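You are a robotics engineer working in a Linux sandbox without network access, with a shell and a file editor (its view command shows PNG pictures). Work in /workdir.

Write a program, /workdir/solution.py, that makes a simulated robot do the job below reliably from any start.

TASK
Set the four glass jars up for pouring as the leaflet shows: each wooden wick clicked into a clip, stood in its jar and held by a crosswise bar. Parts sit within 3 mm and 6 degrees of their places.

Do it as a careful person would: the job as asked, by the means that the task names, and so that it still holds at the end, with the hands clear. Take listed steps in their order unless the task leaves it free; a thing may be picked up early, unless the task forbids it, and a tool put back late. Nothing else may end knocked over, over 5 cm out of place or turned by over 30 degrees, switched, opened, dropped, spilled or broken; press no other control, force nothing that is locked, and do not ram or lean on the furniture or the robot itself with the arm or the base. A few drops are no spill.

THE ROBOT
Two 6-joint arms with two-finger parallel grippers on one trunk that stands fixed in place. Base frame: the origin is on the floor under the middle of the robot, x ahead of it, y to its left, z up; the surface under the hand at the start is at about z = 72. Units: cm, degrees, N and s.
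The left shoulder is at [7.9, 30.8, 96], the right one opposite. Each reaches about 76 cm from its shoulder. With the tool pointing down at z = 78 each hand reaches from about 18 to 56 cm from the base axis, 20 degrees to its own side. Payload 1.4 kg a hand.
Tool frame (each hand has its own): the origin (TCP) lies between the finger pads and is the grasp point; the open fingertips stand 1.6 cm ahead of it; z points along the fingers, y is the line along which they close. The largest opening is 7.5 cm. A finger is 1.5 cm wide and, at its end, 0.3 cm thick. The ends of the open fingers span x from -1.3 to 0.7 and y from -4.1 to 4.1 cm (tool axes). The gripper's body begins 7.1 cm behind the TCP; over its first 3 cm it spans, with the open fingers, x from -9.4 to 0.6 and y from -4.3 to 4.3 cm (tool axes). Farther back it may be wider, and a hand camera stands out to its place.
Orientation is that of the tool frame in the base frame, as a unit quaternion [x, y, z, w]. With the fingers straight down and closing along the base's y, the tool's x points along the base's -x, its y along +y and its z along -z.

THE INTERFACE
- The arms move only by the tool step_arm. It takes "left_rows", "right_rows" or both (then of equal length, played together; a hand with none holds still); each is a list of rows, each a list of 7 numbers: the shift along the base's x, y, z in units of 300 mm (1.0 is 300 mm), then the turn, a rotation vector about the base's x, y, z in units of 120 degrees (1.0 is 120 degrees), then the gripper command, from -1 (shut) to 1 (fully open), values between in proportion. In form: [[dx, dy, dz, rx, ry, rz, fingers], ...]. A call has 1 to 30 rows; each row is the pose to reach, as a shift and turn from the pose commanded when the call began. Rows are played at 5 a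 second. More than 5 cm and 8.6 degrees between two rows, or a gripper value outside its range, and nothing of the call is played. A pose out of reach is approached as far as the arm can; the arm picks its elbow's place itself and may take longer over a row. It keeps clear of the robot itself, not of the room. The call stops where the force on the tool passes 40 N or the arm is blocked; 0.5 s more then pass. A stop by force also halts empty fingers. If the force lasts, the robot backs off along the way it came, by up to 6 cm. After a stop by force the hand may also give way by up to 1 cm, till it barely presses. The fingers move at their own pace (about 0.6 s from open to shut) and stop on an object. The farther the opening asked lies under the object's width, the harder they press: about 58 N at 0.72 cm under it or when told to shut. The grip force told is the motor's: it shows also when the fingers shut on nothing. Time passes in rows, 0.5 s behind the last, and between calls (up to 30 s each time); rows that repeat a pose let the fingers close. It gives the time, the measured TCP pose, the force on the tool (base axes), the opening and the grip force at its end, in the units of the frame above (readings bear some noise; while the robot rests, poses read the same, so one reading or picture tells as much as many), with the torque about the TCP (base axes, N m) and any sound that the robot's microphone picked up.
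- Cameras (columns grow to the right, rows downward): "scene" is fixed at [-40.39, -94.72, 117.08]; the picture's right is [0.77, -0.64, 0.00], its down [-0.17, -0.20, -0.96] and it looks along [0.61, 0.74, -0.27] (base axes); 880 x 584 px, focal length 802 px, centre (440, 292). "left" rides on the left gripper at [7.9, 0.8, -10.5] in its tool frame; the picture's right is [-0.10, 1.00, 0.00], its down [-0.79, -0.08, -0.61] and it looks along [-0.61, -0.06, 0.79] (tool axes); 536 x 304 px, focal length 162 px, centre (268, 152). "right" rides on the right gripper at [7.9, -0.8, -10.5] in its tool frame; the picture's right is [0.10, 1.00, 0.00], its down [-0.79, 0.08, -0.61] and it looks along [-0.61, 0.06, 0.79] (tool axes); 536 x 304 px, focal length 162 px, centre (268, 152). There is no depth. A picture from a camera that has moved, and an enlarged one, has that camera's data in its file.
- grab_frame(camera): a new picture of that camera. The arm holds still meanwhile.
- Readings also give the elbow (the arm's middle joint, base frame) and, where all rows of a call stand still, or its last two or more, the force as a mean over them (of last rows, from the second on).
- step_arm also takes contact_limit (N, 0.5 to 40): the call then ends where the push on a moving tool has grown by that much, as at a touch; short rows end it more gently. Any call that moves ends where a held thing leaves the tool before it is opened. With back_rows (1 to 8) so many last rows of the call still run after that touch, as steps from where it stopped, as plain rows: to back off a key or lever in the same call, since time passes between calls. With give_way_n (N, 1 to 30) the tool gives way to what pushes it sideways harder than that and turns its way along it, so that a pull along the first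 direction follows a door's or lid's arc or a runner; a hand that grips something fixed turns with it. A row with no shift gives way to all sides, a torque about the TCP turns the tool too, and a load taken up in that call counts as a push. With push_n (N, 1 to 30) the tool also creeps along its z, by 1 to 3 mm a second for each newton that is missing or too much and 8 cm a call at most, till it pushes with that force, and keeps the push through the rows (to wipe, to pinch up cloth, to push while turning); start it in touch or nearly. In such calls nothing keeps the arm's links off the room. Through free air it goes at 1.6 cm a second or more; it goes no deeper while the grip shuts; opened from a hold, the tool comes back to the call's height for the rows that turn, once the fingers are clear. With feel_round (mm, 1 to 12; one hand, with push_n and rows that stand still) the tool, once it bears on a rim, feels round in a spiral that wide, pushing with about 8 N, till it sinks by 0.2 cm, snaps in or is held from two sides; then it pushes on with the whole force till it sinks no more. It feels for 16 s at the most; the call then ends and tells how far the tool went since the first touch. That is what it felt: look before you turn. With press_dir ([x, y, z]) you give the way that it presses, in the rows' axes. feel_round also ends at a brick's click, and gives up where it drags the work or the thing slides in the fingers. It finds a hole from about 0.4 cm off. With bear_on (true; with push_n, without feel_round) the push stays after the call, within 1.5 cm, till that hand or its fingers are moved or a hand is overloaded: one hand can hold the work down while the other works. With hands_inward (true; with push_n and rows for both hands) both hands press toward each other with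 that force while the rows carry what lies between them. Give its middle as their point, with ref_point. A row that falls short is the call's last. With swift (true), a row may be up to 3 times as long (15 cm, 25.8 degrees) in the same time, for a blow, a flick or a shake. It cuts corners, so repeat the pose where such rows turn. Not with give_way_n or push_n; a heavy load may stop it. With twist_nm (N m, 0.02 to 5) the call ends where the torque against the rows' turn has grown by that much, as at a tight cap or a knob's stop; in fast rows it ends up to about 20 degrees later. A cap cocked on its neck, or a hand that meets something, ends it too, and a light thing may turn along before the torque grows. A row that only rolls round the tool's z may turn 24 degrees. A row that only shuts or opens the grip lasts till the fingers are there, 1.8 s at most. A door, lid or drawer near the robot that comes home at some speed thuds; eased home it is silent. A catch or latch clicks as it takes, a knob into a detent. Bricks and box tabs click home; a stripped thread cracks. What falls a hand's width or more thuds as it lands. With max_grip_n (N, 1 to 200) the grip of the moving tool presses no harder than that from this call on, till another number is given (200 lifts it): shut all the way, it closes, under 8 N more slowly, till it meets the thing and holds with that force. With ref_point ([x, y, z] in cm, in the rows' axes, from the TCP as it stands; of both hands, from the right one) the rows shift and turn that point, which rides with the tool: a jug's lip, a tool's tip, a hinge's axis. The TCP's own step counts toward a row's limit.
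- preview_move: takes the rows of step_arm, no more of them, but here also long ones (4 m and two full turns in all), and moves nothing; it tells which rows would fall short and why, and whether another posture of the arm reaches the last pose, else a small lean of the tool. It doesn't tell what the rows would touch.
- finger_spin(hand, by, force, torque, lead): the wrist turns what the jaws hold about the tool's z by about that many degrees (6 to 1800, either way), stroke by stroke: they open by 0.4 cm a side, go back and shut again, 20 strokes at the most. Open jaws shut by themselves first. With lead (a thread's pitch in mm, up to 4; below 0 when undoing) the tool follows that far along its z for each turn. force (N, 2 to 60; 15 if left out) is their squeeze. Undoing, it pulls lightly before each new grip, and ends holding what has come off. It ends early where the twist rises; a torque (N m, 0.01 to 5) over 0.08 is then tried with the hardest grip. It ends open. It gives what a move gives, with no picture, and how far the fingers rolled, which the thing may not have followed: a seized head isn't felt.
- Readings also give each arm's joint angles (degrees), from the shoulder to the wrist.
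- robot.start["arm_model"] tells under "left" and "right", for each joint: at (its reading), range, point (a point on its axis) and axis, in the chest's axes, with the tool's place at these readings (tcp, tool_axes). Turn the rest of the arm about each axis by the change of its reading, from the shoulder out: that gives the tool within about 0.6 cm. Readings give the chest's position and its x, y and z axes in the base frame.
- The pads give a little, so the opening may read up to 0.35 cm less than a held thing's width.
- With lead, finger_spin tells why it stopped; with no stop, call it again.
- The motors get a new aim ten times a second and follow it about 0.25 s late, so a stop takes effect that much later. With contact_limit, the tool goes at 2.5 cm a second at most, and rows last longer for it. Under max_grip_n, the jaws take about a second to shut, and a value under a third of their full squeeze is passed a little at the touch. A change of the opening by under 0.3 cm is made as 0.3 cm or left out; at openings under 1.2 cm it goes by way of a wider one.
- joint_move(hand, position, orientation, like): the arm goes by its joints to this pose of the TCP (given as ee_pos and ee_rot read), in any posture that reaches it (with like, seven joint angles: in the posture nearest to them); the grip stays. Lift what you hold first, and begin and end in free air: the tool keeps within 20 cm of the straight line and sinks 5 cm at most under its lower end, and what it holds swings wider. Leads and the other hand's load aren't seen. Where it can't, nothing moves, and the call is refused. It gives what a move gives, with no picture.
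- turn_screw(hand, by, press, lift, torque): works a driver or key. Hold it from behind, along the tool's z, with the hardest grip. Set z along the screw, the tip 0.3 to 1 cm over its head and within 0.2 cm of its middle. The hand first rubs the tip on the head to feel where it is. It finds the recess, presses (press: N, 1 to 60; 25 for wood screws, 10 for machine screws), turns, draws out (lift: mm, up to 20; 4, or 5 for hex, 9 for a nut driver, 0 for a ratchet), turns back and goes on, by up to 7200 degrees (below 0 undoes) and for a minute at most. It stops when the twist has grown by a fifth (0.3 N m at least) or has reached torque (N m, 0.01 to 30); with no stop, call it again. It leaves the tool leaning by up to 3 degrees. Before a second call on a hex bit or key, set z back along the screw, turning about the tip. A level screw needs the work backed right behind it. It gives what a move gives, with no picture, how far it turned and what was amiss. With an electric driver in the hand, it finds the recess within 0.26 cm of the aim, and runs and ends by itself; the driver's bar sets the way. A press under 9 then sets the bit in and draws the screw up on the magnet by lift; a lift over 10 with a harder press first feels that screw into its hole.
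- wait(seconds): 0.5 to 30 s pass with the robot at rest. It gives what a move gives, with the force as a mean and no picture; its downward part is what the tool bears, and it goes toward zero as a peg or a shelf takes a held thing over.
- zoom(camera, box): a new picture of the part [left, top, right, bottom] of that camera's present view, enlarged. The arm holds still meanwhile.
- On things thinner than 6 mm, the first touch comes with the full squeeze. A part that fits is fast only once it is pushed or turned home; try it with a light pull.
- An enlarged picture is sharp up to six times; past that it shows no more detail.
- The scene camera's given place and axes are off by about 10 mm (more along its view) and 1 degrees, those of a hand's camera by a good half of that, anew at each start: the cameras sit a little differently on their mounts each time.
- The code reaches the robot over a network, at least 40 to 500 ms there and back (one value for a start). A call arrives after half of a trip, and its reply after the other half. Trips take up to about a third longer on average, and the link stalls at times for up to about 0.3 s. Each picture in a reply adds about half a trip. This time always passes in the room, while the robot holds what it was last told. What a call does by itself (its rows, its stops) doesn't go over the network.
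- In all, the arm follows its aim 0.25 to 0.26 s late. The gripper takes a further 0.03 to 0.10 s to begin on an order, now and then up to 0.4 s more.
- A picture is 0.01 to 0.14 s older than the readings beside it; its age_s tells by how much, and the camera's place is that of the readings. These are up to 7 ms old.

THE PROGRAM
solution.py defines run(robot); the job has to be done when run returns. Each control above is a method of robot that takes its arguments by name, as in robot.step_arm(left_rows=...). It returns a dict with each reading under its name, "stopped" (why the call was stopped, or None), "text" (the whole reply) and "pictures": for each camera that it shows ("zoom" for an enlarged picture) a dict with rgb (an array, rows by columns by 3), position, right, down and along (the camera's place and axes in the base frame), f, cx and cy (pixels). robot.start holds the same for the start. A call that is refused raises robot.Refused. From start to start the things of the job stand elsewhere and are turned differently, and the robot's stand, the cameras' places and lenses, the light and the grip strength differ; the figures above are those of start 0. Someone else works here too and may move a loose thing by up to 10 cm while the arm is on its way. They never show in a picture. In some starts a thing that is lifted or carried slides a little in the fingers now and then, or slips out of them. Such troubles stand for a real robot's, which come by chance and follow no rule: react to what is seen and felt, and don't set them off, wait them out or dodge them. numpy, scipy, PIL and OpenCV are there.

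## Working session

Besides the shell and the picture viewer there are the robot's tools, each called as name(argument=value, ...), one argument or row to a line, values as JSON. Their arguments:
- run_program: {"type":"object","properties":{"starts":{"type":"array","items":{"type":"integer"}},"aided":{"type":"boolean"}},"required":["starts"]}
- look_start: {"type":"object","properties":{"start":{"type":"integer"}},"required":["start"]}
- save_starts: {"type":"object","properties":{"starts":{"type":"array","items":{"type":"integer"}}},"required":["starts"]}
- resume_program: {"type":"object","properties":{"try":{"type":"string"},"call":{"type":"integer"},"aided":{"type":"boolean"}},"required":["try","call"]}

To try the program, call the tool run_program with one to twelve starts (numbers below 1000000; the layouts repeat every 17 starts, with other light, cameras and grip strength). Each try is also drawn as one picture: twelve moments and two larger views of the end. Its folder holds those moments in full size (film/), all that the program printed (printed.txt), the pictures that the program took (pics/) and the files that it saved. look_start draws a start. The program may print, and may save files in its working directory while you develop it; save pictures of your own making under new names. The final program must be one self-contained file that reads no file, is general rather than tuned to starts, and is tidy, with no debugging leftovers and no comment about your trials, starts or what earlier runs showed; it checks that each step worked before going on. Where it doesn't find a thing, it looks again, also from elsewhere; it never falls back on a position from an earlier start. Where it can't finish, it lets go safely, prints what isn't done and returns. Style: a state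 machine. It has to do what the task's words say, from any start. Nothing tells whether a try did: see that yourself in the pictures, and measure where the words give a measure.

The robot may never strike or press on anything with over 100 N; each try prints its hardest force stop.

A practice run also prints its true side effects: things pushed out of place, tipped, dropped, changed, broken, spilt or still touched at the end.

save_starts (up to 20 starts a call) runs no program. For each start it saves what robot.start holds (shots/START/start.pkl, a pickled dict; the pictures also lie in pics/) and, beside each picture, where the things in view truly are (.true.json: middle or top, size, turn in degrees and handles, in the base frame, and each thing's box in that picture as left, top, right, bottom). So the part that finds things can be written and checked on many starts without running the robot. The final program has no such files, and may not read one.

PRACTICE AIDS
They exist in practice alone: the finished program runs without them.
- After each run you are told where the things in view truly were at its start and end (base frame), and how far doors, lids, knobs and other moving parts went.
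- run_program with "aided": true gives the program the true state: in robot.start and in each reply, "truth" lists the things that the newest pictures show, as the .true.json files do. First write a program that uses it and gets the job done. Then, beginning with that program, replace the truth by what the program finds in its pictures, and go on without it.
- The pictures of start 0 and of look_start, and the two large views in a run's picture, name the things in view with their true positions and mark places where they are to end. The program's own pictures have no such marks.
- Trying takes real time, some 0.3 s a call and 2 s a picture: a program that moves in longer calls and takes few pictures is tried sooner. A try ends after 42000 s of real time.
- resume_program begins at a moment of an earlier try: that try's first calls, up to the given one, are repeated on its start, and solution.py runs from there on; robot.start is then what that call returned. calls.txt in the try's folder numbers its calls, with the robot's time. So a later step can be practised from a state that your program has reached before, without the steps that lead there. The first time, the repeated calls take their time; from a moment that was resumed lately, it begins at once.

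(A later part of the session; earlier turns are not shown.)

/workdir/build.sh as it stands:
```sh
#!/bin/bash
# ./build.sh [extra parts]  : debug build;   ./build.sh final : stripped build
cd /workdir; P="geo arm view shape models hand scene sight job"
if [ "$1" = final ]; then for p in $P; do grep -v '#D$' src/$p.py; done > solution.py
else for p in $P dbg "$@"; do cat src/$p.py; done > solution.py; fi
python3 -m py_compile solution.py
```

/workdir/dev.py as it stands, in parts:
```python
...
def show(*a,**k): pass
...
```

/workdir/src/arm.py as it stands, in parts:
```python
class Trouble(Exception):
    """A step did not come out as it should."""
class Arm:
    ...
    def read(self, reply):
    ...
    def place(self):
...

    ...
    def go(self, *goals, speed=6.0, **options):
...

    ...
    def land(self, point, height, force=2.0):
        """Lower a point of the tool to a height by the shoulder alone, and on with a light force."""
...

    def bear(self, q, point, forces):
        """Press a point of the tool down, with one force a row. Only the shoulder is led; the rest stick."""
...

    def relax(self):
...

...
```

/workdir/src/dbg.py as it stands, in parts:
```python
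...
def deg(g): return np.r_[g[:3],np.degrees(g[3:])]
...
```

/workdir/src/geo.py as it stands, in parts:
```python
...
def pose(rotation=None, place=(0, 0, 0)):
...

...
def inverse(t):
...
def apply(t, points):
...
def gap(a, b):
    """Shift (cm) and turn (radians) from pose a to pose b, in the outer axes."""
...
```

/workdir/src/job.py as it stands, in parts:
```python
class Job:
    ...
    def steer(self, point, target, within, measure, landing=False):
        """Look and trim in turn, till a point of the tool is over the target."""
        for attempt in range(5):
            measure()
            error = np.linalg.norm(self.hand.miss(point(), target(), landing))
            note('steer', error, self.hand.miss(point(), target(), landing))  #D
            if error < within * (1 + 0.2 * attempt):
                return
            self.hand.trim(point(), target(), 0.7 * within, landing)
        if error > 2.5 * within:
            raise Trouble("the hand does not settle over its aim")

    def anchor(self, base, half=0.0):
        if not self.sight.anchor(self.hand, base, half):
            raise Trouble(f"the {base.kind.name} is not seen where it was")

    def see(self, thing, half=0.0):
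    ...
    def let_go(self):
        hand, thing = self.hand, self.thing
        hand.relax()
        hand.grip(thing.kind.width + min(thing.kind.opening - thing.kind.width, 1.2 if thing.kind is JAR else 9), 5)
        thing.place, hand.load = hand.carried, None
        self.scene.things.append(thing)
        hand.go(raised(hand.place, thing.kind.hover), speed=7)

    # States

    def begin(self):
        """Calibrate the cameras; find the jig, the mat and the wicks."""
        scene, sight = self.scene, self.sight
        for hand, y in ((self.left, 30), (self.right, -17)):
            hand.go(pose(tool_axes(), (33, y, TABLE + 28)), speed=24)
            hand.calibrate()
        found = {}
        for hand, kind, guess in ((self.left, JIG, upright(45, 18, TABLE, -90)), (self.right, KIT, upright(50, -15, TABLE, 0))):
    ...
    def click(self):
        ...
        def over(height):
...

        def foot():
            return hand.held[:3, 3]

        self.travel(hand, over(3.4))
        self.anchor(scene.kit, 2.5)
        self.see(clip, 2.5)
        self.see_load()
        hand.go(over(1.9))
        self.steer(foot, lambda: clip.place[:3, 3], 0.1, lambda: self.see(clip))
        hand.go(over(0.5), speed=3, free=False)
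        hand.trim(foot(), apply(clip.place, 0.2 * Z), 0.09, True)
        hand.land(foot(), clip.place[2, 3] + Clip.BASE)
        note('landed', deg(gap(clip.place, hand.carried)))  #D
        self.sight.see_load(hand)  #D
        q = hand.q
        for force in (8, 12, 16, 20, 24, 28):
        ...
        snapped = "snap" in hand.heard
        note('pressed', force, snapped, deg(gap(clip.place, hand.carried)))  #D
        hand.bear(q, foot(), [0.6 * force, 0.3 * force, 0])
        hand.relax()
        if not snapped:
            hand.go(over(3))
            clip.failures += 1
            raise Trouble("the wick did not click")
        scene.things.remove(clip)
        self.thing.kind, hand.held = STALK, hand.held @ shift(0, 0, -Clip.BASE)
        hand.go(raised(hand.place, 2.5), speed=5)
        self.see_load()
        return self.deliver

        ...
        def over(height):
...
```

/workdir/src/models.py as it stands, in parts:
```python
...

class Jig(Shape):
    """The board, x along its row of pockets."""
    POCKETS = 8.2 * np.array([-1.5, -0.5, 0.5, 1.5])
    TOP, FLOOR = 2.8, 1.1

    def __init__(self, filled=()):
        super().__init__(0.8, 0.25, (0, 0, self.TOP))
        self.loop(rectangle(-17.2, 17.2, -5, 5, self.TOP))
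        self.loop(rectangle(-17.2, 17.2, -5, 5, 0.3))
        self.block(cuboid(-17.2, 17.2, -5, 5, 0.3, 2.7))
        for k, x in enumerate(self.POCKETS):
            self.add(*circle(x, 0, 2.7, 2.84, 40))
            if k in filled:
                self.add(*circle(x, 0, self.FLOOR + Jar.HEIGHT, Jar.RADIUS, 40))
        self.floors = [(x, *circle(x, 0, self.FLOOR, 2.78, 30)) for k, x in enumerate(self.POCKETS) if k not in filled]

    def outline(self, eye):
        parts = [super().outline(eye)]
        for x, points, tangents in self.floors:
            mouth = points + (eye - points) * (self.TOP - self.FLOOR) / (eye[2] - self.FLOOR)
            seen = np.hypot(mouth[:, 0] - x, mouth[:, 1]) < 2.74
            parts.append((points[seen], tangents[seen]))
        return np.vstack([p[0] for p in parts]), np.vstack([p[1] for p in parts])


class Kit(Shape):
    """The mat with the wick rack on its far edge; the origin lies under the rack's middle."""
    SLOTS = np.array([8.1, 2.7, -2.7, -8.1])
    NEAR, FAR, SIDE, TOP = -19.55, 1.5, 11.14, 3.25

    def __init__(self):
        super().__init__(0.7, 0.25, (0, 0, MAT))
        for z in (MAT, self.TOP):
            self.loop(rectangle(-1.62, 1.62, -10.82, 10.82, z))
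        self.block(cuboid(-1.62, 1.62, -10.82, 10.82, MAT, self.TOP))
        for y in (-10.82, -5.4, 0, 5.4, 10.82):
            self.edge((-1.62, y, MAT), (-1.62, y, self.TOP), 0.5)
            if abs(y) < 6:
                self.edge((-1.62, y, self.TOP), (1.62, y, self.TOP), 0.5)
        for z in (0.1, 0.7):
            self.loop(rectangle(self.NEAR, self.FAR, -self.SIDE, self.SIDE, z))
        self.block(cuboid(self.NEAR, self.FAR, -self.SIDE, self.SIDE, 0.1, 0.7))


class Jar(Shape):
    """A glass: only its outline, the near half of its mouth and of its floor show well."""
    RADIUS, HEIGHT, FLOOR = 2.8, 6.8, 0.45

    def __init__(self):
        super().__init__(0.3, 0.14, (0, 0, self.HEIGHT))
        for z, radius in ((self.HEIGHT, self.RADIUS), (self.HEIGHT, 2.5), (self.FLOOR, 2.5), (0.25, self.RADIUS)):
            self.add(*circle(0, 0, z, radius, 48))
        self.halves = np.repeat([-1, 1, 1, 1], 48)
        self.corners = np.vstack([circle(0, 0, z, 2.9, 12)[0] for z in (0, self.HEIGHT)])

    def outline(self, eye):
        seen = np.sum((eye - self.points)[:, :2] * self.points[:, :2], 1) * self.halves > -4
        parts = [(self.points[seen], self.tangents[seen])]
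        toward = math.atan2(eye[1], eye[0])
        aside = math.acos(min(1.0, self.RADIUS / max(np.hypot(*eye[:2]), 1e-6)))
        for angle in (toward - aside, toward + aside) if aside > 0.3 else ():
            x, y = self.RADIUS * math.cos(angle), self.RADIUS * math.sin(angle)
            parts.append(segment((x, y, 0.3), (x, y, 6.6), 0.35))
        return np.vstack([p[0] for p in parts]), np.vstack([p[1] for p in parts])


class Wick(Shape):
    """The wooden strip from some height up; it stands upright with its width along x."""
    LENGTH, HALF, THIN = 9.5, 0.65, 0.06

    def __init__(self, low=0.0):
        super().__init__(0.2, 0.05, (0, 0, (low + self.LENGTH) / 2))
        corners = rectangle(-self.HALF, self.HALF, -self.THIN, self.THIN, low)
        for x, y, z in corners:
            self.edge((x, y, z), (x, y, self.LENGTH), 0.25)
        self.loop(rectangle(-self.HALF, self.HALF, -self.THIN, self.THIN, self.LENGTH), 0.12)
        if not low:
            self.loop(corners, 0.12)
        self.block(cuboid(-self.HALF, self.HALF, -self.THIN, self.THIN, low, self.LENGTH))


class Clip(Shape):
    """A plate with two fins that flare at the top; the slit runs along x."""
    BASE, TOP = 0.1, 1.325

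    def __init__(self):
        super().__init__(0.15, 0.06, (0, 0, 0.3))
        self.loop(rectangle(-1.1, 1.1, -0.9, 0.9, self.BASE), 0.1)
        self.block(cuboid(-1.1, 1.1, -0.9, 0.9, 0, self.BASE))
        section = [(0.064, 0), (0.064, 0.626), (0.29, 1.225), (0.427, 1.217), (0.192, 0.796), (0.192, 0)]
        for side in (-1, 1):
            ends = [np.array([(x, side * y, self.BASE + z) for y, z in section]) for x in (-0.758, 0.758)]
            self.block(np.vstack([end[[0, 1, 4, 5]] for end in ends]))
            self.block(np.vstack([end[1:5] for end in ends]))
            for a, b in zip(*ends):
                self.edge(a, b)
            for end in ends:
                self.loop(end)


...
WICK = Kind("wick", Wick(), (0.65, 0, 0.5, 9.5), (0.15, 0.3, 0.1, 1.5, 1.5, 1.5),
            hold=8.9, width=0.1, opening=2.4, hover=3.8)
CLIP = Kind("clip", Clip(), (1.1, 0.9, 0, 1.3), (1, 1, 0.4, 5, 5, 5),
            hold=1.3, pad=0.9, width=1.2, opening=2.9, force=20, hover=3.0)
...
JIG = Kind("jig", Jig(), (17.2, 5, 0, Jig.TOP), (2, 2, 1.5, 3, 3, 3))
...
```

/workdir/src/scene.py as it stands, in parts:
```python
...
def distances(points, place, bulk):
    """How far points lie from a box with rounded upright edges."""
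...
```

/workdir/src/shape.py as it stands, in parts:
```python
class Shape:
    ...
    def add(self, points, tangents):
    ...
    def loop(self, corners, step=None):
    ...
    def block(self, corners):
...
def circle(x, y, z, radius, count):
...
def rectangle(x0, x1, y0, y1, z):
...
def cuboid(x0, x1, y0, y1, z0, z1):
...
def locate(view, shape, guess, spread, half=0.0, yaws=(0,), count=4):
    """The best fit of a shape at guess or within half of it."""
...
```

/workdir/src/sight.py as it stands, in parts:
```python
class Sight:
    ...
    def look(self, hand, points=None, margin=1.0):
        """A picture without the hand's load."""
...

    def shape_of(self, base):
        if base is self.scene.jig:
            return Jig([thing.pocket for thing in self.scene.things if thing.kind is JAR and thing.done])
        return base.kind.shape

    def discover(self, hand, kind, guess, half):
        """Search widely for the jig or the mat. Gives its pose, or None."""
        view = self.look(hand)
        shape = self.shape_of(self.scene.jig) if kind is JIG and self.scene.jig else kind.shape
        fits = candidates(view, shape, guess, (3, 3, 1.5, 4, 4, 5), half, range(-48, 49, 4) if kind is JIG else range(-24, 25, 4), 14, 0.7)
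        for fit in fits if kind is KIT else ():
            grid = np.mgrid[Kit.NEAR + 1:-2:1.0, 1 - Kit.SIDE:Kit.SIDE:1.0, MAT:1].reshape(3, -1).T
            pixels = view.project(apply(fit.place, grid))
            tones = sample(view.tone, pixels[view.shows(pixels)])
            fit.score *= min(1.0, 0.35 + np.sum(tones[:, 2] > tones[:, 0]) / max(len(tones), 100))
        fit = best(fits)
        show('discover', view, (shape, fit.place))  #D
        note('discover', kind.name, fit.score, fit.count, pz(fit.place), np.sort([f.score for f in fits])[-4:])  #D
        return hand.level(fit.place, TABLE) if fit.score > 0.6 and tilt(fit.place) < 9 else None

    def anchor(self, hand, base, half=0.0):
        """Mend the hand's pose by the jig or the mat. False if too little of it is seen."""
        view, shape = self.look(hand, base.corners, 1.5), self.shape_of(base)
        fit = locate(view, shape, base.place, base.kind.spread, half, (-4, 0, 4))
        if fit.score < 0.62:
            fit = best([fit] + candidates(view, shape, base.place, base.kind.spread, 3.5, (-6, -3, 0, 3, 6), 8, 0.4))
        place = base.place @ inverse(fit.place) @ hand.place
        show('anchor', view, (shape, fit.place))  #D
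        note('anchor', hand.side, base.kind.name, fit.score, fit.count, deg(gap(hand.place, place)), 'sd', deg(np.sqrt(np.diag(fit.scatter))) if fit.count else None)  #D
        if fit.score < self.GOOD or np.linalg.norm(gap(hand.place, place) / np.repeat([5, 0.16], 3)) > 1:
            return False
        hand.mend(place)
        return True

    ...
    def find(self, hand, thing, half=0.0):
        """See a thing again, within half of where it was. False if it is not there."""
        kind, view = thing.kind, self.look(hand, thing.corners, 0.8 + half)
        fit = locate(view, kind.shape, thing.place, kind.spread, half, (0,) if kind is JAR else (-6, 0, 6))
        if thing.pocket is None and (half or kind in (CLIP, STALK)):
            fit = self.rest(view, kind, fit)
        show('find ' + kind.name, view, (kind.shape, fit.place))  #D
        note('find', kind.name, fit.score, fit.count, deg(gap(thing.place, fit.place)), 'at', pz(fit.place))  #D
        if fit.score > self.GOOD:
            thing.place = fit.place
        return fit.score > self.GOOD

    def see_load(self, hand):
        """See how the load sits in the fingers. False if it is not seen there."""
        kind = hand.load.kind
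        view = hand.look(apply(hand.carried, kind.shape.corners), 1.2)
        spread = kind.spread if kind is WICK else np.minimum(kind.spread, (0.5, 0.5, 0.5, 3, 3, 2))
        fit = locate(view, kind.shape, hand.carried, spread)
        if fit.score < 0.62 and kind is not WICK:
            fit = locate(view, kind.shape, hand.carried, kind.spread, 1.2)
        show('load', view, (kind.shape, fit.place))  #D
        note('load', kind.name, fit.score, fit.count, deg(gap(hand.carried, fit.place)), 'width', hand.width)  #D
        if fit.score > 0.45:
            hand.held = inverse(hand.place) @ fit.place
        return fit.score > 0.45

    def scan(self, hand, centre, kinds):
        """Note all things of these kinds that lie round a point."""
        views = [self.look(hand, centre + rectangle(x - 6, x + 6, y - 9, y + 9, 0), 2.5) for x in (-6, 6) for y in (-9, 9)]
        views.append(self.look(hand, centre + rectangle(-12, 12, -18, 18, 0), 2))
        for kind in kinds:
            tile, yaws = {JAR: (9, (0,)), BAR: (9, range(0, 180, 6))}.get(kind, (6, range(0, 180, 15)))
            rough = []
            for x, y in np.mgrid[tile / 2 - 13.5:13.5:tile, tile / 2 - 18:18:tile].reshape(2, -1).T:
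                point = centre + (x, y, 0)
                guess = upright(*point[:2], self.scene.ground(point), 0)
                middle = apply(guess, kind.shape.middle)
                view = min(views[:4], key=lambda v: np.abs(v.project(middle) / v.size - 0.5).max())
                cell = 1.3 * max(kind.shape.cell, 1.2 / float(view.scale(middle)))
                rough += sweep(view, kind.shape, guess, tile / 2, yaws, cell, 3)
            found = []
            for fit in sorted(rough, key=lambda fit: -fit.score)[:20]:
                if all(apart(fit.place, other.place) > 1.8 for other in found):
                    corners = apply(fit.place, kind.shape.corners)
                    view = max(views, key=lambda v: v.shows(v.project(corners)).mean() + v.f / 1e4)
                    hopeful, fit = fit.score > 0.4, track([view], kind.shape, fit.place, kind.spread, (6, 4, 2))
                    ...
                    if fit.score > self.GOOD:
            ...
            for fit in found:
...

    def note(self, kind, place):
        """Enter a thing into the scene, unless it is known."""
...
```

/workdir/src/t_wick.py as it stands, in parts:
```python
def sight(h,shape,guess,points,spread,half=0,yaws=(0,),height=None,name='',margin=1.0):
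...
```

```bash
cd /workdir && python3 - <<'E'
s=open('src/models.py').read()
a=s.index('class Jig(Shape):'); b=s.index('class Kit(Shape):')
jig='''class Jig(Shape):
    """The board, x along its row of pockets, with jars in the filled ones."""
    POCKETS = 8.2 * np.array([-1.5, -0.5, 0.5, 1.5])
    TOP, FLOOR = 2.8, 1.03
    JAR = Jar(TOP - FLOOR)

    def __init__(self, filled=()):
        super().__init__(0.8, 0.25, (0, 0, self.TOP))
        self.filled = filled
        self.loop(rectangle(-17.2, 17.2, -5, 5, self.TOP))
        self.loop(rectangle(-17.2, 17.2, -5, 5, 0.3))
        self.block(cuboid(-17.2, 17.2, -5, 5, 0.3, 2.7))
        for k, x in enumerate(self.POCKETS):
            self.add(*circle(x, 0, 2.7, 2.84, 40))
            if k in filled:
                self.block(np.vstack([circle(x, 0, z, 2.8, 12)[0] for z in (self.TOP, self.FLOOR + Jar.HEIGHT)]))

    def outline(self, eye):
        parts = [super().outline(eye)]
        for k, x in enumerate(self.POCKETS):
            if k in self.filled:
                points, tangents = self.JAR.outline(eye - (x, 0, self.FLOOR))
                points, seen = points + (x, 0, self.FLOOR), np.arange(len(points)) % 2 == 0
            else:
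                points, tangents = circle(x, 0, self.FLOOR + 0.07, 2.78, 30)
                mouth = points + (eye - points) * (self.TOP - self.FLOOR) / (eye[2] - self.FLOOR)
                seen = np.hypot(mouth[:, 0] - x, mouth[:, 1]) < 2.74
            parts.append((points[seen], tangents[seen]))
        return np.vstack([p[0] for p in parts]), np.vstack([p[1] for p in parts])


'''
s=s[:a]+s[b:]
a=s.index('class Kit(Shape):'); b=s.index('class Jar(Shape):'); c=s.index('class Wick(Shape):')
kit,jar=s[a:b],s[b:c]
jar=jar.replace('''    """A glass: only its outline, the near half of its mouth and of its floor show well."""''','''    """A glass from some height up. Only its outline and the near halves of its mouth and floor show well."""''')
jar=jar.replace("def __init__(self):","def __init__(self, low=0.0):").replace("        self.halves = np.repeat([-1, 1, 1, 1], 48)\n","        self.halves, self.low = np.repeat([-1, 1, 1, 1], 48), low\n")
jar=jar.replace("parts = [(self.points[seen], self.tangents[seen])]","seen &= self.points[:, 2] > self.low\n        parts = [(self.points[seen], self.tangents[seen])]").replace("(x, y, 0.3)","(x, y, self.low + 0.3)")
s=s[:a]+jar+jig+kit+s[c:]
open('src/models.py','w').write(s)

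s=open('src/sight.py').read()
a=s.index('    def shape_of('); b=s.index('    def discover(')
s=s[:a]+'''    def shape_of(self, kind, place):
        """What shows of a thing at this pose."""
        scene = self.scene
        if kind is JIG:
            return Jig([thing.pocket for thing in scene.things if thing.kind is JAR and thing.pocket is not None])
        if kind is JAR and distances(apply(place, [Z]), scene.jig.place, JIG.bulk)[0] == 0:
            return Jig.JAR
        return kind.shape

'''+s[b:]
s=s.replace("shape = self.shape_of(self.scene.jig) if kind is JIG and self.scene.jig else kind.shape","shape = self.shape_of(kind, guess)")
s=s.replace("self.shape_of(base)","self.shape_of(base.kind, base.place)")
s=s.replace("fit = locate(view, kind.shape, thing.place, kind.spread, half,","shape = self.shape_of(kind, thing.place)\n        fit = locate(view, shape, thing.place, kind.spread, half,")
s=s.replace("show('find ' + kind.name, view, (kind.shape, fit.place))","show('find ' + kind.name, view, (shape, fit.place))")
s=s.replace("        fit = locate(view, kind.shape, hand.carried, spread)\n","        shape = self.shape_of(kind, hand.carried)\n        fit = locate(view, shape, hand.carried, spread)\n").replace("fit = locate(view, kind.shape, hand.carried, kind.spread, 1.2)","fit = locate(view, shape, hand.carried, kind.spread, 1.2)").replace("show('load', view, (kind.shape,","show('load', view, (shape,")
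s=s.replace('''    def scan(self''','''    def slit_offset(self, hand, clip):
        """Where the foot of the held wick has come to rest, in the clip's frame."""
        view = self.look(hand, clip.corners, 0.8)
        fit = locate(view, CLIP.shape, clip.place, (1, 1, 0.3, 1.5, 1.5, 3))
        show('slit', view, (CLIP.shape, fit.place), (WICK.shape, hand.carried))  #D
        foot, eye = (apply(inverse(fit.place), p[:3, 3]) for p in (hand.carried, view.eye))
        note('slit', fit.score, foot, foot + (eye - foot) * (Clip.REST - foot[2]) / (eye[2] - foot[2]), deg(gap(fit.place, hand.carried))[3:])  #D
        return foot if foot[2] > 0.55 else foot + (eye - foot) * (Clip.REST - foot[2]) / (eye[2] - foot[2])

    def scan(self''')
open('src/sight.py','w').write(s)
s=open('src/models.py').read()
s=s.replace("BASE, TOP = 0.1, 1.325","BASE, REST = 0.1, 0.2")
open('src/models.py','w').write(s)

s=open('src/job.py').read()
a=s.index("        hand.go(over(1.9))"); b=s.index("        scene.things.remove(clip)")
s=s[:a]+'''        for attempt in range(5):
            hand.go(over(1.8))
            self.steer(foot, lambda: clip.place[:3, 3], 0.15, lambda: self.see(clip))
            hand.go(over(0.85), speed=3, free=False)
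            self.steer(foot, lambda: apply(clip.place, 0.45 * Z), 0.08, lambda: self.see(clip), True)
            hand.land(foot(), clip.place[2, 3] + Clip.BASE)
            offset = self.sight.slit_offset(hand, clip)
            if abs(offset[0]) < 0.22 and abs(offset[1]) < 0.15 and offset[2] < 0.55 and self.press():
                break
        else:
            hand.go(over(3.4))
            clip.failures += 1
            raise Trouble("the wick did not click")
'''+s[b:]
s=s.replace('''    # States
''','''    def press(self):
        """Push the held wick down ever harder. True once it snaps."""
        hand, foot, q = self.hand, self.hand.held[:3, 3], self.hand.q
        for force in (8, 12, 16, 20, 24, 28):
            hand.bear(q, foot, [force - 2, force, force])
            if snapped := "snap" in hand.heard:
                break
        note('pressed', force, snapped, hand.force, np.degrees(hand.q - q))  #D
        hand.bear(q, foot, [0.6 * force, 0.3 * force, 0])
        snapped = snapped or "snap" in hand.heard
        hand.relax()
        return snapped

    # States
''')
open('src/job.py','w').write(s)
E
./build.sh
```

```text
(no output)
```

run_program(
  starts=[0,7,12],
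)

```text
start 0: the program ran to its end; ended at 222 s after 194 calls; force stops 0; side effects: wood wick0 is still touched; picture: runs/019_start0/film.png
truly, at the start (base frame, cm): pouring jig middle [44.3, 13.1, 73.4], turned -95.0 degrees; glass jar middle [36.9, 48.6, 75.8], turned -90.0 degrees; wick clip middle [43.0, -11.4, 73.4], turned 0.0 degrees; centring bar middle [27.7, -6.7, 72.8], turned 89.0 degrees; glass jar middle [36.9, 39.4, 75.8], turned -90.0 degrees; wick clip middle [43.0, -16.8, 73.4], turned 0.0 degrees; centring bar middle [34.7, -16.8, 73.6], turned 0.0 degrees; glass jar middle [46.1, 39.4, 75.8], turned -90.0 degrees; wick clip middle [43.0, -22.2, 73.4], turned 0.0 degrees; centring bar middle [34.7, -22.2, 73.6], turned 0.0 degrees; glass jar middle [46.1, 48.6, 75.8], turned -90.0 degrees; wick clip middle [43.0, -27.6, 73.4], turned 0.0 degrees; centring bar middle [35.4, -29.8, 73.6], turned 36.0 degrees; wooden wick middle [49.0, -11.3, 77.5], turned 0.0 degrees; wooden wick middle [49.0, -16.9, 77.5], turned 0.0 degrees; wooden wick middle [49.0, -22.1, 77.5], turned 0.0 degrees
truly, at the end (base frame, cm): pouring jig middle [44.3, 13.1, 73.4], turned -95.0 degrees; glass jar middle [44.6, 17.1, 76.4], turned -175.0 degrees; wick clip middle [43.1, -9.7, 73.4], turned 1.0 degrees; centring bar middle [27.7, -6.7, 72.8], turned 89.0 degrees; glass jar middle [45.4, 25.3, 76.4], turned -117.0 degrees; wick clip middle [43.0, -16.8, 73.4], turned 0.0 degrees; centring bar middle [34.7, -16.8, 73.6], turned 0.0 degrees; glass jar middle [43.1, 0.8, 76.4], turned -135.0 degrees; wick clip middle [43.0, -22.2, 73.4], turned 0.0 degrees; centring bar middle [34.7, -22.2, 73.6], turned 0.0 degrees; glass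 jar middle [43.9, 9.0, 76.4], turned -135.0 degrees; wick clip middle [43.0, -27.6, 73.4], turned 0.0 degrees; centring bar middle [35.4, -29.8, 73.6], turned 36.0 degrees; wooden wick middle [43.2, -9.7, 78.5], turned 2.0 degrees; wooden wick middle [49.0, -16.9, 77.5], turned 0.0 degrees; wooden wick middle [49.0, -22.1, 77.5], turned 0.0 degrees
the hand does not settle over its aim
finished

start 7: the program ran to its end; ended at 151 s after 134 calls; force stops 0; side effects: none; picture: runs/019_start7/film.png
truly, at the start (base frame, cm): pouring jig middle [49.4, 11.1, 73.4], turned -90.0 degrees; glass jar middle [41.9, 48.6, 75.8], turned -90.0 degrees; wick clip middle [48.0, -11.4, 73.4], turned 0.0 degrees; centring bar middle [39.1, -9.4, 73.2], turned -86.0 degrees; glass jar middle [43.3, 41.1, 75.8], turned 106.0 degrees; wick clip middle [48.0, -16.8, 73.4], turned 0.0 degrees; centring bar middle [39.7, -16.8, 73.6], turned 0.0 degrees; glass jar middle [51.1, 39.4, 75.8], turned -90.0 degrees; wick clip middle [48.0, -22.2, 73.4], turned 0.0 degrees; centring bar middle [36.8, -24.0, 73.2], turned -5.0 degrees; glass jar middle [51.1, 48.6, 75.8], turned -90.0 degrees; wick clip middle [49.7, -32.3, 72.6], turned -81.0 degrees; centring bar middle [34.9, -31.3, 73.2], turned -145.0 degrees; wooden wick middle [54.0, -11.3, 77.5], turned 0.0 degrees; wooden wick middle [54.0, -16.9, 77.5], turned 0.0 degrees; wooden wick middle [54.0, -22.1, 77.5], turned 0.0 degrees
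truly, at the end (base frame, cm): pouring jig middle [49.4, 11.1, 73.4], turned -90.0 degrees; glass jar middle [41.9, 48.6, 75.8], turned -90.0 degrees; wick clip middle [48.0, -11.4, 73.4], turned 0.0 degrees; centring bar middle [39.1, -9.4, 73.2], turned -86.0 degrees; glass jar middle [49.4, 7.1, 76.4], turned 64.0 degrees; wick clip middle [48.0, -16.8, 73.4], turned 0.0 degrees; centring bar middle [39.7, -16.8, 73.6], turned 0.0 degrees; glass jar middle [49.3, -1.1, 76.4], turned -132.0 degrees; wick clip middle [48.0, -22.2, 73.4], turned 0.0 degrees; centring bar middle [36.8, -24.0, 73.2], turned -5.0 degrees; glass jar middle [49.4, 15.3, 76.4], turned -91.0 degrees; wick clip middle [49.7, -32.3, 72.6], turned -81.0 degrees; centring bar middle [34.9, -31.3, 73.2], turned -145.0 degrees; wooden wick middle [54.0, -11.3, 77.5], turned 0.0 degrees; wooden wick middle [54.0, -16.9, 77.5], turned 0.0 degrees; wooden wick middle [54.0, -22.1, 77.5], turned 0.0 degrees
finished

start 12: the program ran to its end; ended at 262 s after 196 calls; force stops 0; side effects: none; picture: runs/019_start12/film.png
truly, at the start (base frame, cm): pouring jig middle [40.2, 26.2, 73.4], turned 74.0 degrees; glass jar middle [36.9, 63.6, 75.8], turned -90.0 degrees; wick clip middle [43.0, 3.6, 73.4], turned 0.0 degrees; centring bar middle [27.9, 5.8, 72.8], turned 86.0 degrees; glass jar middle [36.9, 54.4, 75.8], turned -90.0 degrees; wick clip middle [43.0, -1.8, 73.4], turned 0.0 degrees; centring bar middle [34.7, -1.8, 73.6], turned 0.0 degrees; glass jar middle [46.1, 54.4, 75.8], turned -90.0 degrees; wick clip middle [45.4, -5.1, 73.4], turned 95.0 degrees; centring bar middle [34.7, -7.2, 73.6], turned 0.0 degrees; glass jar middle [46.1, 63.6, 75.8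], turned -90.0 degrees; wick clip middle [46.3, -19.5, 72.6], turned -172.0 degrees; centring bar middle [39.3, -14.3, 73.2], turned -108.0 degrees; wooden wick middle [49.0, 3.7, 77.5], turned 0.0 degrees; wooden wick middle [49.0, -1.9, 77.5], turned 0.0 degrees; wooden wick middle [49.0, -7.1, 77.5], turned 0.0 degrees
truly, at the end (base frame, cm): pouring jig middle [40.2, 26.2, 73.4], turned 74.0 degrees; glass jar middle [41.2, 30.2, 76.4], turned -86.0 degrees; wick clip middle [44.1, 38.1, 74.1], turned -15.0 degrees; centring bar middle [27.9, 5.8, 72.8], turned 86.0 degrees; glass jar middle [36.8, 14.4, 76.4], turned -107.0 degrees; wick clip middle [43.0, -1.8, 73.4], turned 0.0 degrees; centring bar middle [34.7, -1.8, 73.6], turned 0.0 degrees; glass jar middle [39.0, 22.3, 76.4], turned -148.0 degrees; wick clip middle [45.4, -5.1, 73.4], turned 95.0 degrees; centring bar middle [34.7, -7.2, 73.6], turned 0.0 degrees; glass jar middle [43.6, 38.0, 76.4], turned -107.0 degrees; wick clip middle [46.3, -19.5, 72.6], turned -172.0 degrees; centring bar middle [39.3, -14.3, 73.2], turned -108.0 degrees; wooden wick middle [44.1, 38.1, 78.4], turned -15.0 degrees; wooden wick middle [49.0, -1.9, 77.5], turned 0.0 degrees; wooden wick middle [49.0, -7.1, 77.5], turned 0.0 degrees
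the clipped wick does not sit right
finished
```

```bash
cd /workdir && cat build.sh && wc -l src/*.py
```

```text
#!/bin/bash
# ./build.sh [extra parts]  : debug build;   ./build.sh final : stripped build
cd /workdir; P="geo arm view shape models hand scene sight job"
if [ "$1" = final ]; then for p in $P; do grep -v '#D$' src/$p.py; done > solution.py
else for p in $P dbg "$@"; do cat src/$p.py; done > solution.py; fi
python3 -m py_compile solution.py
  168 src/arm.py
   30 src/dbg.py
  140 src/geo.py
   84 src/hand.py
  368 src/job.py
  218 src/models.py
  187 src/scene.py
  180 src/shape.py
  140 src/sight.py
   17 src/t_hyst.py
   32 src/t_ident.py
   22 src/t_kin.py
   50 src/t_move.py
   39 src/t_pics.py
   29 src/t_pics2.py
   20 src/t_snap.py
   26 src/t_survey.py
   68 src/t_wick.py
   58 src/view.py
 1876 total
```

```bash
cd /workdir && cat src/geo.py src/arm.py
```

```text
import math
from dataclasses import dataclass

import cv2
import numpy as np
from scipy import ndimage
from scipy.spatial import ConvexHull
from scipy.spatial.transform import Rotation

X, Y, Z = np.eye(3)


def unit(v):
    v = np.asarray(v, float)
    return v / max(np.linalg.norm(v), 1e-12)


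def rot(vector):
    """Rotation matrix of a rotation vector (radians)."""
    return cv2.Rodrigues(np.asarray(vector, float))[0]


def rot_vector(matrix):
    return Rotation.from_matrix(matrix).as_rotvec()


def turn(axis, degrees):
    return rot(np.asarray(axis, float) * math.radians(degrees))


def pose(rotation=None, place=(0, 0, 0)):
    result = np.eye(4)
    if rotation is not None:
        result[:3, :3] = rotation
    result[:3, 3] = place
    return result


def shift(x, y, z):
    return pose(None, (x, y, z))


def inverse(t):
    return pose(t[:3, :3].T, -t[:3, :3].T @ t[:3, 3])


def apply(t, points):
    return np.asarray(points, float) @ t[:3, :3].T + t[:3, 3]


def gap(a, b):
    """Shift (cm) and turn (radians) from pose a to pose b, in the outer axes."""
    return np.r_[b[:3, 3] - a[:3, 3], rot_vector(b[:3, :3] @ a[:3, :3].T)]


def moved(t, step):
    return pose(rot(step[3:]) @ t[:3, :3], t[:3, 3] + step[:3])


def raised(t, height):
    return shift(0, 0, height) @ t


def tilt(t):
    """How far a pose's z axis leans from the vertical, in degrees."""
    return math.degrees(math.acos(np.clip(t[2, 2], -1, 1)))


def upright(x, y, z, yaw):
    return pose(turn(Z, yaw), (x, y, z))


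def apart(a, b):
    """The level distance between two poses."""
    return float(np.linalg.norm(a[:2, 3] - b[:2, 3]))


def heading(t):
    return math.degrees(math.atan2(t[1, 0], t[0, 0]))


def wrap(angle, period=360.0):
    return (angle + period / 2) % period - period / 2


DOWN = np.diag([-1.0, 1.0, -1.0])


def tool_axes(yaw=0.0, lean=0.0):
    """Fingers down, leaning outward by lean about their closing line, then turned by yaw."""
    return turn(Z, yaw) @ turn(Y, -lean) @ DOWN


class Chain:
    """Kinematics of one arm, in the base frame; angles in radians."""
    USED = [0, 1, 3, 4, 5, 6]
    REST = np.radians([0, 45, 80, 50, 90, 0])

    def __init__(self, start, side):
        model = start["arm_model"][side]
        chest = pose(np.array(start["chest axes"], float).T, start["chest position"])
        self.home = np.radians(model["at"])[self.USED]
        self.limits = np.radians(model["range"])[self.USED]
        self.points = apply(chest, np.array(model["point"])[self.USED])
        self.axes = np.array([unit(chest[:3, :3] @ model["axis"][i]) for i in self.USED])
        axes = Rotation.from_matrix(np.array(model["tool_axes"]).T).as_matrix()
        self.tool = chest @ pose(axes, model["tcp"])
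        self.tool[:3, :3] = Rotation.from_matrix(self.tool[:3, :3]).as_matrix()

    def state(self, q):
        """Tool pose, Jacobian and the joints' places at the angles q."""
        r, p = np.eye(3), np.zeros(3)
        axes, points = np.empty((6, 3)), np.empty((6, 3))
        for i in range(6):
            axes[i], points[i] = r @ self.axes[i], r @ self.points[i] + p
            r = r @ rot(self.axes[i] * (q[i] - self.home[i]))
            p = points[i] - r @ self.points[i]
        tool = pose(r, p) @ self.tool
        return tool, np.vstack([np.cross(axes, tool[:3, 3] - points).T, axes.T]), points

    def forward(self, q):
        return self.state(q)[0]

    def solve(self, goal, q):
        """Joint angles near q for the goal pose, and what is left over (cm)."""
        q = np.array(q, float)
        weight = np.array([1, 1, 1, 20, 20, 20.0])
        for _ in range(40):
            tool, jacobian, _ = self.state(q)
            error = gap(tool, goal) * weight
            left = np.linalg.norm(error)
            if left < 1e-4:
                break
            j = jacobian * weight[:, None]
            step = np.linalg.solve(j.T @ j + np.eye(6) * min(left, 4.0), j.T @ error)
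            step *= min(1.0, 0.4 / max(np.abs(step).max(), 1e-9))
            q = np.clip(q + step, self.limits[:, 0], self.limits[:, 1])
            if np.abs(step).max() < 1e-5:
                break
        return q, left


class Trouble(Exception):
    """A step did not come out as it should."""


class Arm:
    """One arm. Its soft joints stick, so every move is led by the joints' friction."""
    LEADS = np.radians([[0.38, 0.8, 0.8, 0.5, 0.8, 0.75], [-0.36, -1.9, -0.75, -0.95, -0.7, -0.76]])
    STIFFNESS = np.array([80.0, 80.0, 80.0, 40.0, 10.0, 10.0])
    LEAST = np.radians([0.03, 0.05, 0.05, 0.05, 0.05, 0.1])
    FULL = 7.5

    def __init__(self, robot, side):
        self.robot, self.side = robot, side
        self.chain = Chain(robot.start, side)
        self.leads = self.LEADS.copy()
        self.offset, self.twist = np.zeros(3), np.zeros(3)
        self.read(robot.start)
        self.aim_q = self.q.copy()
        self.opening, self.heard = self.FULL, ""

    def read(self, reply):
        side = self.side
        seen = pose(Rotation.from_quat(reply[side + "_ee_rot"]).as_matrix(), reply[side + "_ee_pos"])
        q = np.radians(reply[side + "_joint angles"])[Chain.USED]
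        tool, jacobian, _ = self.chain.state(q)
        weight = np.array([1 / 0.012] * 3 + [1 / 0.0008] * 3)
        a = np.vstack([jacobian * weight[:, None], np.eye(6) / 0.0006])
        self.q = q + np.linalg.lstsq(a, np.r_[gap(tool, seen) * weight, np.zeros(6)], rcond=None)[0]
        self.width = reply[side + "_width"]
        self.force = np.array(reply.get(side + "_mean force", reply[side + "_contact_force"]), float)  #D

    def fix(self, q):
        """How far the true pose of the tool lies from the one that the angles q tell."""
        return np.r_[self.offset, self.chain.state(q)[1][3:, 3:] @ self.twist]

    def place_at(self, q):
        return moved(self.chain.forward(q), self.fix(q))

    @property
    def place(self):
        return self.place_at(self.q)

    def mend(self, place):
        """The tool is now known to stand at this pose."""
        tool, jacobian, _ = self.chain.state(self.q)
        step = gap(tool, place)
        self.offset, self.twist = step[:3], np.linalg.solve(jacobian[3:, 3:], step[3:])

    def solve(self, goal, q=None):
        if q is None:
            q = self.chain.solve(goal, Chain.REST)[0]
        return self.chain.solve(moved(goal, -self.fix(q)), q)

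    def play(self, aims, opening=None, **options):
        """Play a list of joint aims, one a row."""
        self.opening = self.opening if opening is None else opening
        grip = np.clip(2 * self.opening / self.FULL - 1, -1, 1)
        steps, last = [], self.aim_q
        for q in aims:
            step = gap(self.chain.forward(last), self.chain.forward(q))
            parts = int(max(np.linalg.norm(step[:3]) / 4.4, np.linalg.norm(step[3:]) / 0.13)) + 1
            steps += [last + (q - last) * part / parts for part in range(1, parts + 1)]
            last = q
        self.heard = ""
        for first in range(0, len(steps), 30):
            origin, batch = self.chain.forward(self.aim_q), steps[first:first + 30]
            rows = [np.r_[gap(origin, self.chain.forward(q)) / np.repeat([30, math.radians(120)], 3), grip] for q in batch]
            reply = self.robot.step_arm(**{self.side + "_rows": np.array(rows).tolist()}, **options)
            self.read(reply)
            self.heard += str(reply.get("heard") or "")
            self.aim_q = self.q.copy() if reply["stopped"] else batch[-1]
            if reply["stopped"]:
                raise Trouble(f"the {self.side} arm stopped: {reply['stopped']}")

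    def line(self, goals, speed):
        """Joint angles, one set a row, along straight lines through the goals."""
        path, first = [], self.q
        for goal in goals:
            last = self.solve(goal, self.solve(goal)[0])[0]
            start = self.place_at(first)
            way = goal[:3, 3] - start[:3, 3]
            length = max(np.linalg.norm(way), np.abs(last - first).max() * 22)
            count = max(2, math.ceil(length / speed * 6.5))
            for s in np.arange(1, count + 1) / count:
                s = 0.5 * s + 0.5 * s * s * (3 - 2 * s)
                q = first + (last - first) * s
                path.append(self.solve(pose(self.place_at(q)[:3, :3], start[:3, 3] + way * s), q)[0])
            first = last
        return path

    def lead(self, push):
        """How far the aims must lie off the joints to move them that way; 0 leaves a joint slack."""
        return self.leads.mean(0) + push * (self.leads[0] - self.leads[1]) / 2

    def learn(self, push, miss):
        for row, way in zip(self.leads, (1, -1)):
            row -= np.clip(miss, -0.008, 0.008) * np.where(push == way, 0.45, 0.1 * np.abs(push))
        self.leads = np.clip(self.leads, self.LEADS - 0.025, self.LEADS + 0.025)

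    def follow(self, path, opening=None, free=True):
        """Lead the sticking joints along a path and leave them slack at its end; learn from free moves."""
        path = np.array([self.q] + list(path))
        push, aims, mark = np.zeros(6), [], path[0].copy()
        for i in range(1, len(path)):
            ahead = path[min(i + 1, len(path) - 1)] - mark
            going = np.abs(ahead) > self.LEAST
            push = np.where(going, np.sign(ahead), push)
            mark = np.where(going, path[i], mark)
            if i == 1:
                aims.append(path[0] + self.lead(0.8 * push))
            aims.append(path[i] + self.lead(push))
        self.play(aims + [aims[-1], path[-1] + self.lead(0)], opening)
        note('  miss', np.degrees(self.q - path[-1]), push, gap(self.place_at(path[-1]), self.place)[:3], self.force)  #D
        if free:
            self.learn(push, self.q - path[-1])

    def go(self, *goals, speed=6.0, **options):
        self.follow(self.line(goals, speed), **options)

    def motions(self, point):
        """How a point that rides with the tool moves with each joint."""
        tool, jacobian, _ = self.chain.state(self.q)
        return jacobian[:3] + np.cross(jacobian[3:].T, tool[:3, :3] @ point).T

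    def miss(self, point, target, landing):
        """How far a point of the tool lies beside the target: now, or once the shoulder has lowered it."""
        way = apply(self.place, point) - target
        arc = self.motions(point)[:, 1]
        return (way - arc * way[2] / arc[2] * landing)[:2]

    def trim(self, point, target, within, landing):
        """Bring a point of the tool over the target by the base joint and the wrist, which move finest."""
        extra = np.zeros(6)
        for _ in range(5):
            motions, error = self.motions(point), self.miss(point, target, landing)
            if np.linalg.norm(error) < within:
                return
            flat = motions[:2] - np.outer(motions[:2, 1], motions[2]) / motions[2, 1] * landing
            step = np.zeros(6)
            step[[0, 3]] = -np.linalg.solve(flat[:, [0, 3]], error)
            step *= np.abs(step) * np.linalg.norm(flat, axis=0) > 0.55 * within
            push, start = np.sign(step), self.q
            extra *= extra * push > 0
            aim = start + step + self.lead(push) + extra
            self.play([start + self.lead(0.8 * push), aim, aim, start + step + self.lead(0)])
            stuck = np.abs(self.q - start) < 0.2 * np.abs(step)
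            extra += np.where(stuck, push * np.radians([0.08, 0, 0, 0.2, 0, 0]), 0)
            note('  trim', error, np.degrees(step)[[0, 3]], np.degrees(self.q - start))  #D

    def land(self, point, height, force=2.0):
        """Lower a point of the tool to a height by the shoulder alone, and on with a light force."""
        sink, shoulder = -self.motions(point)[2, 1], np.eye(6)[1]
        angle = max(apply(self.place, point)[2] - height, 0.0) / sink + sink / 100 / self.STIFFNESS[1] * force
        aims = [self.q + self.lead(shoulder) + shoulder * part for part in np.linspace(0, angle, 3 + int(angle / 0.006))]
        self.play(aims + aims[-1:])

    def bear(self, q, point, forces):
        """Press a point of the tool down, with one force a row. Only the shoulder is led; the rest stick."""
        each = -self.motions(point)[2] / 100 / self.STIFFNESS
        self.play([q + each * force + self.lead(np.eye(6)[1]) for force in forces])

    def relax(self):
        self.play([self.q + self.lead(0)] * 2)

    def grip(self, opening, rows=4, **options):
        self.play([self.aim_q] * rows, opening, **options)
```

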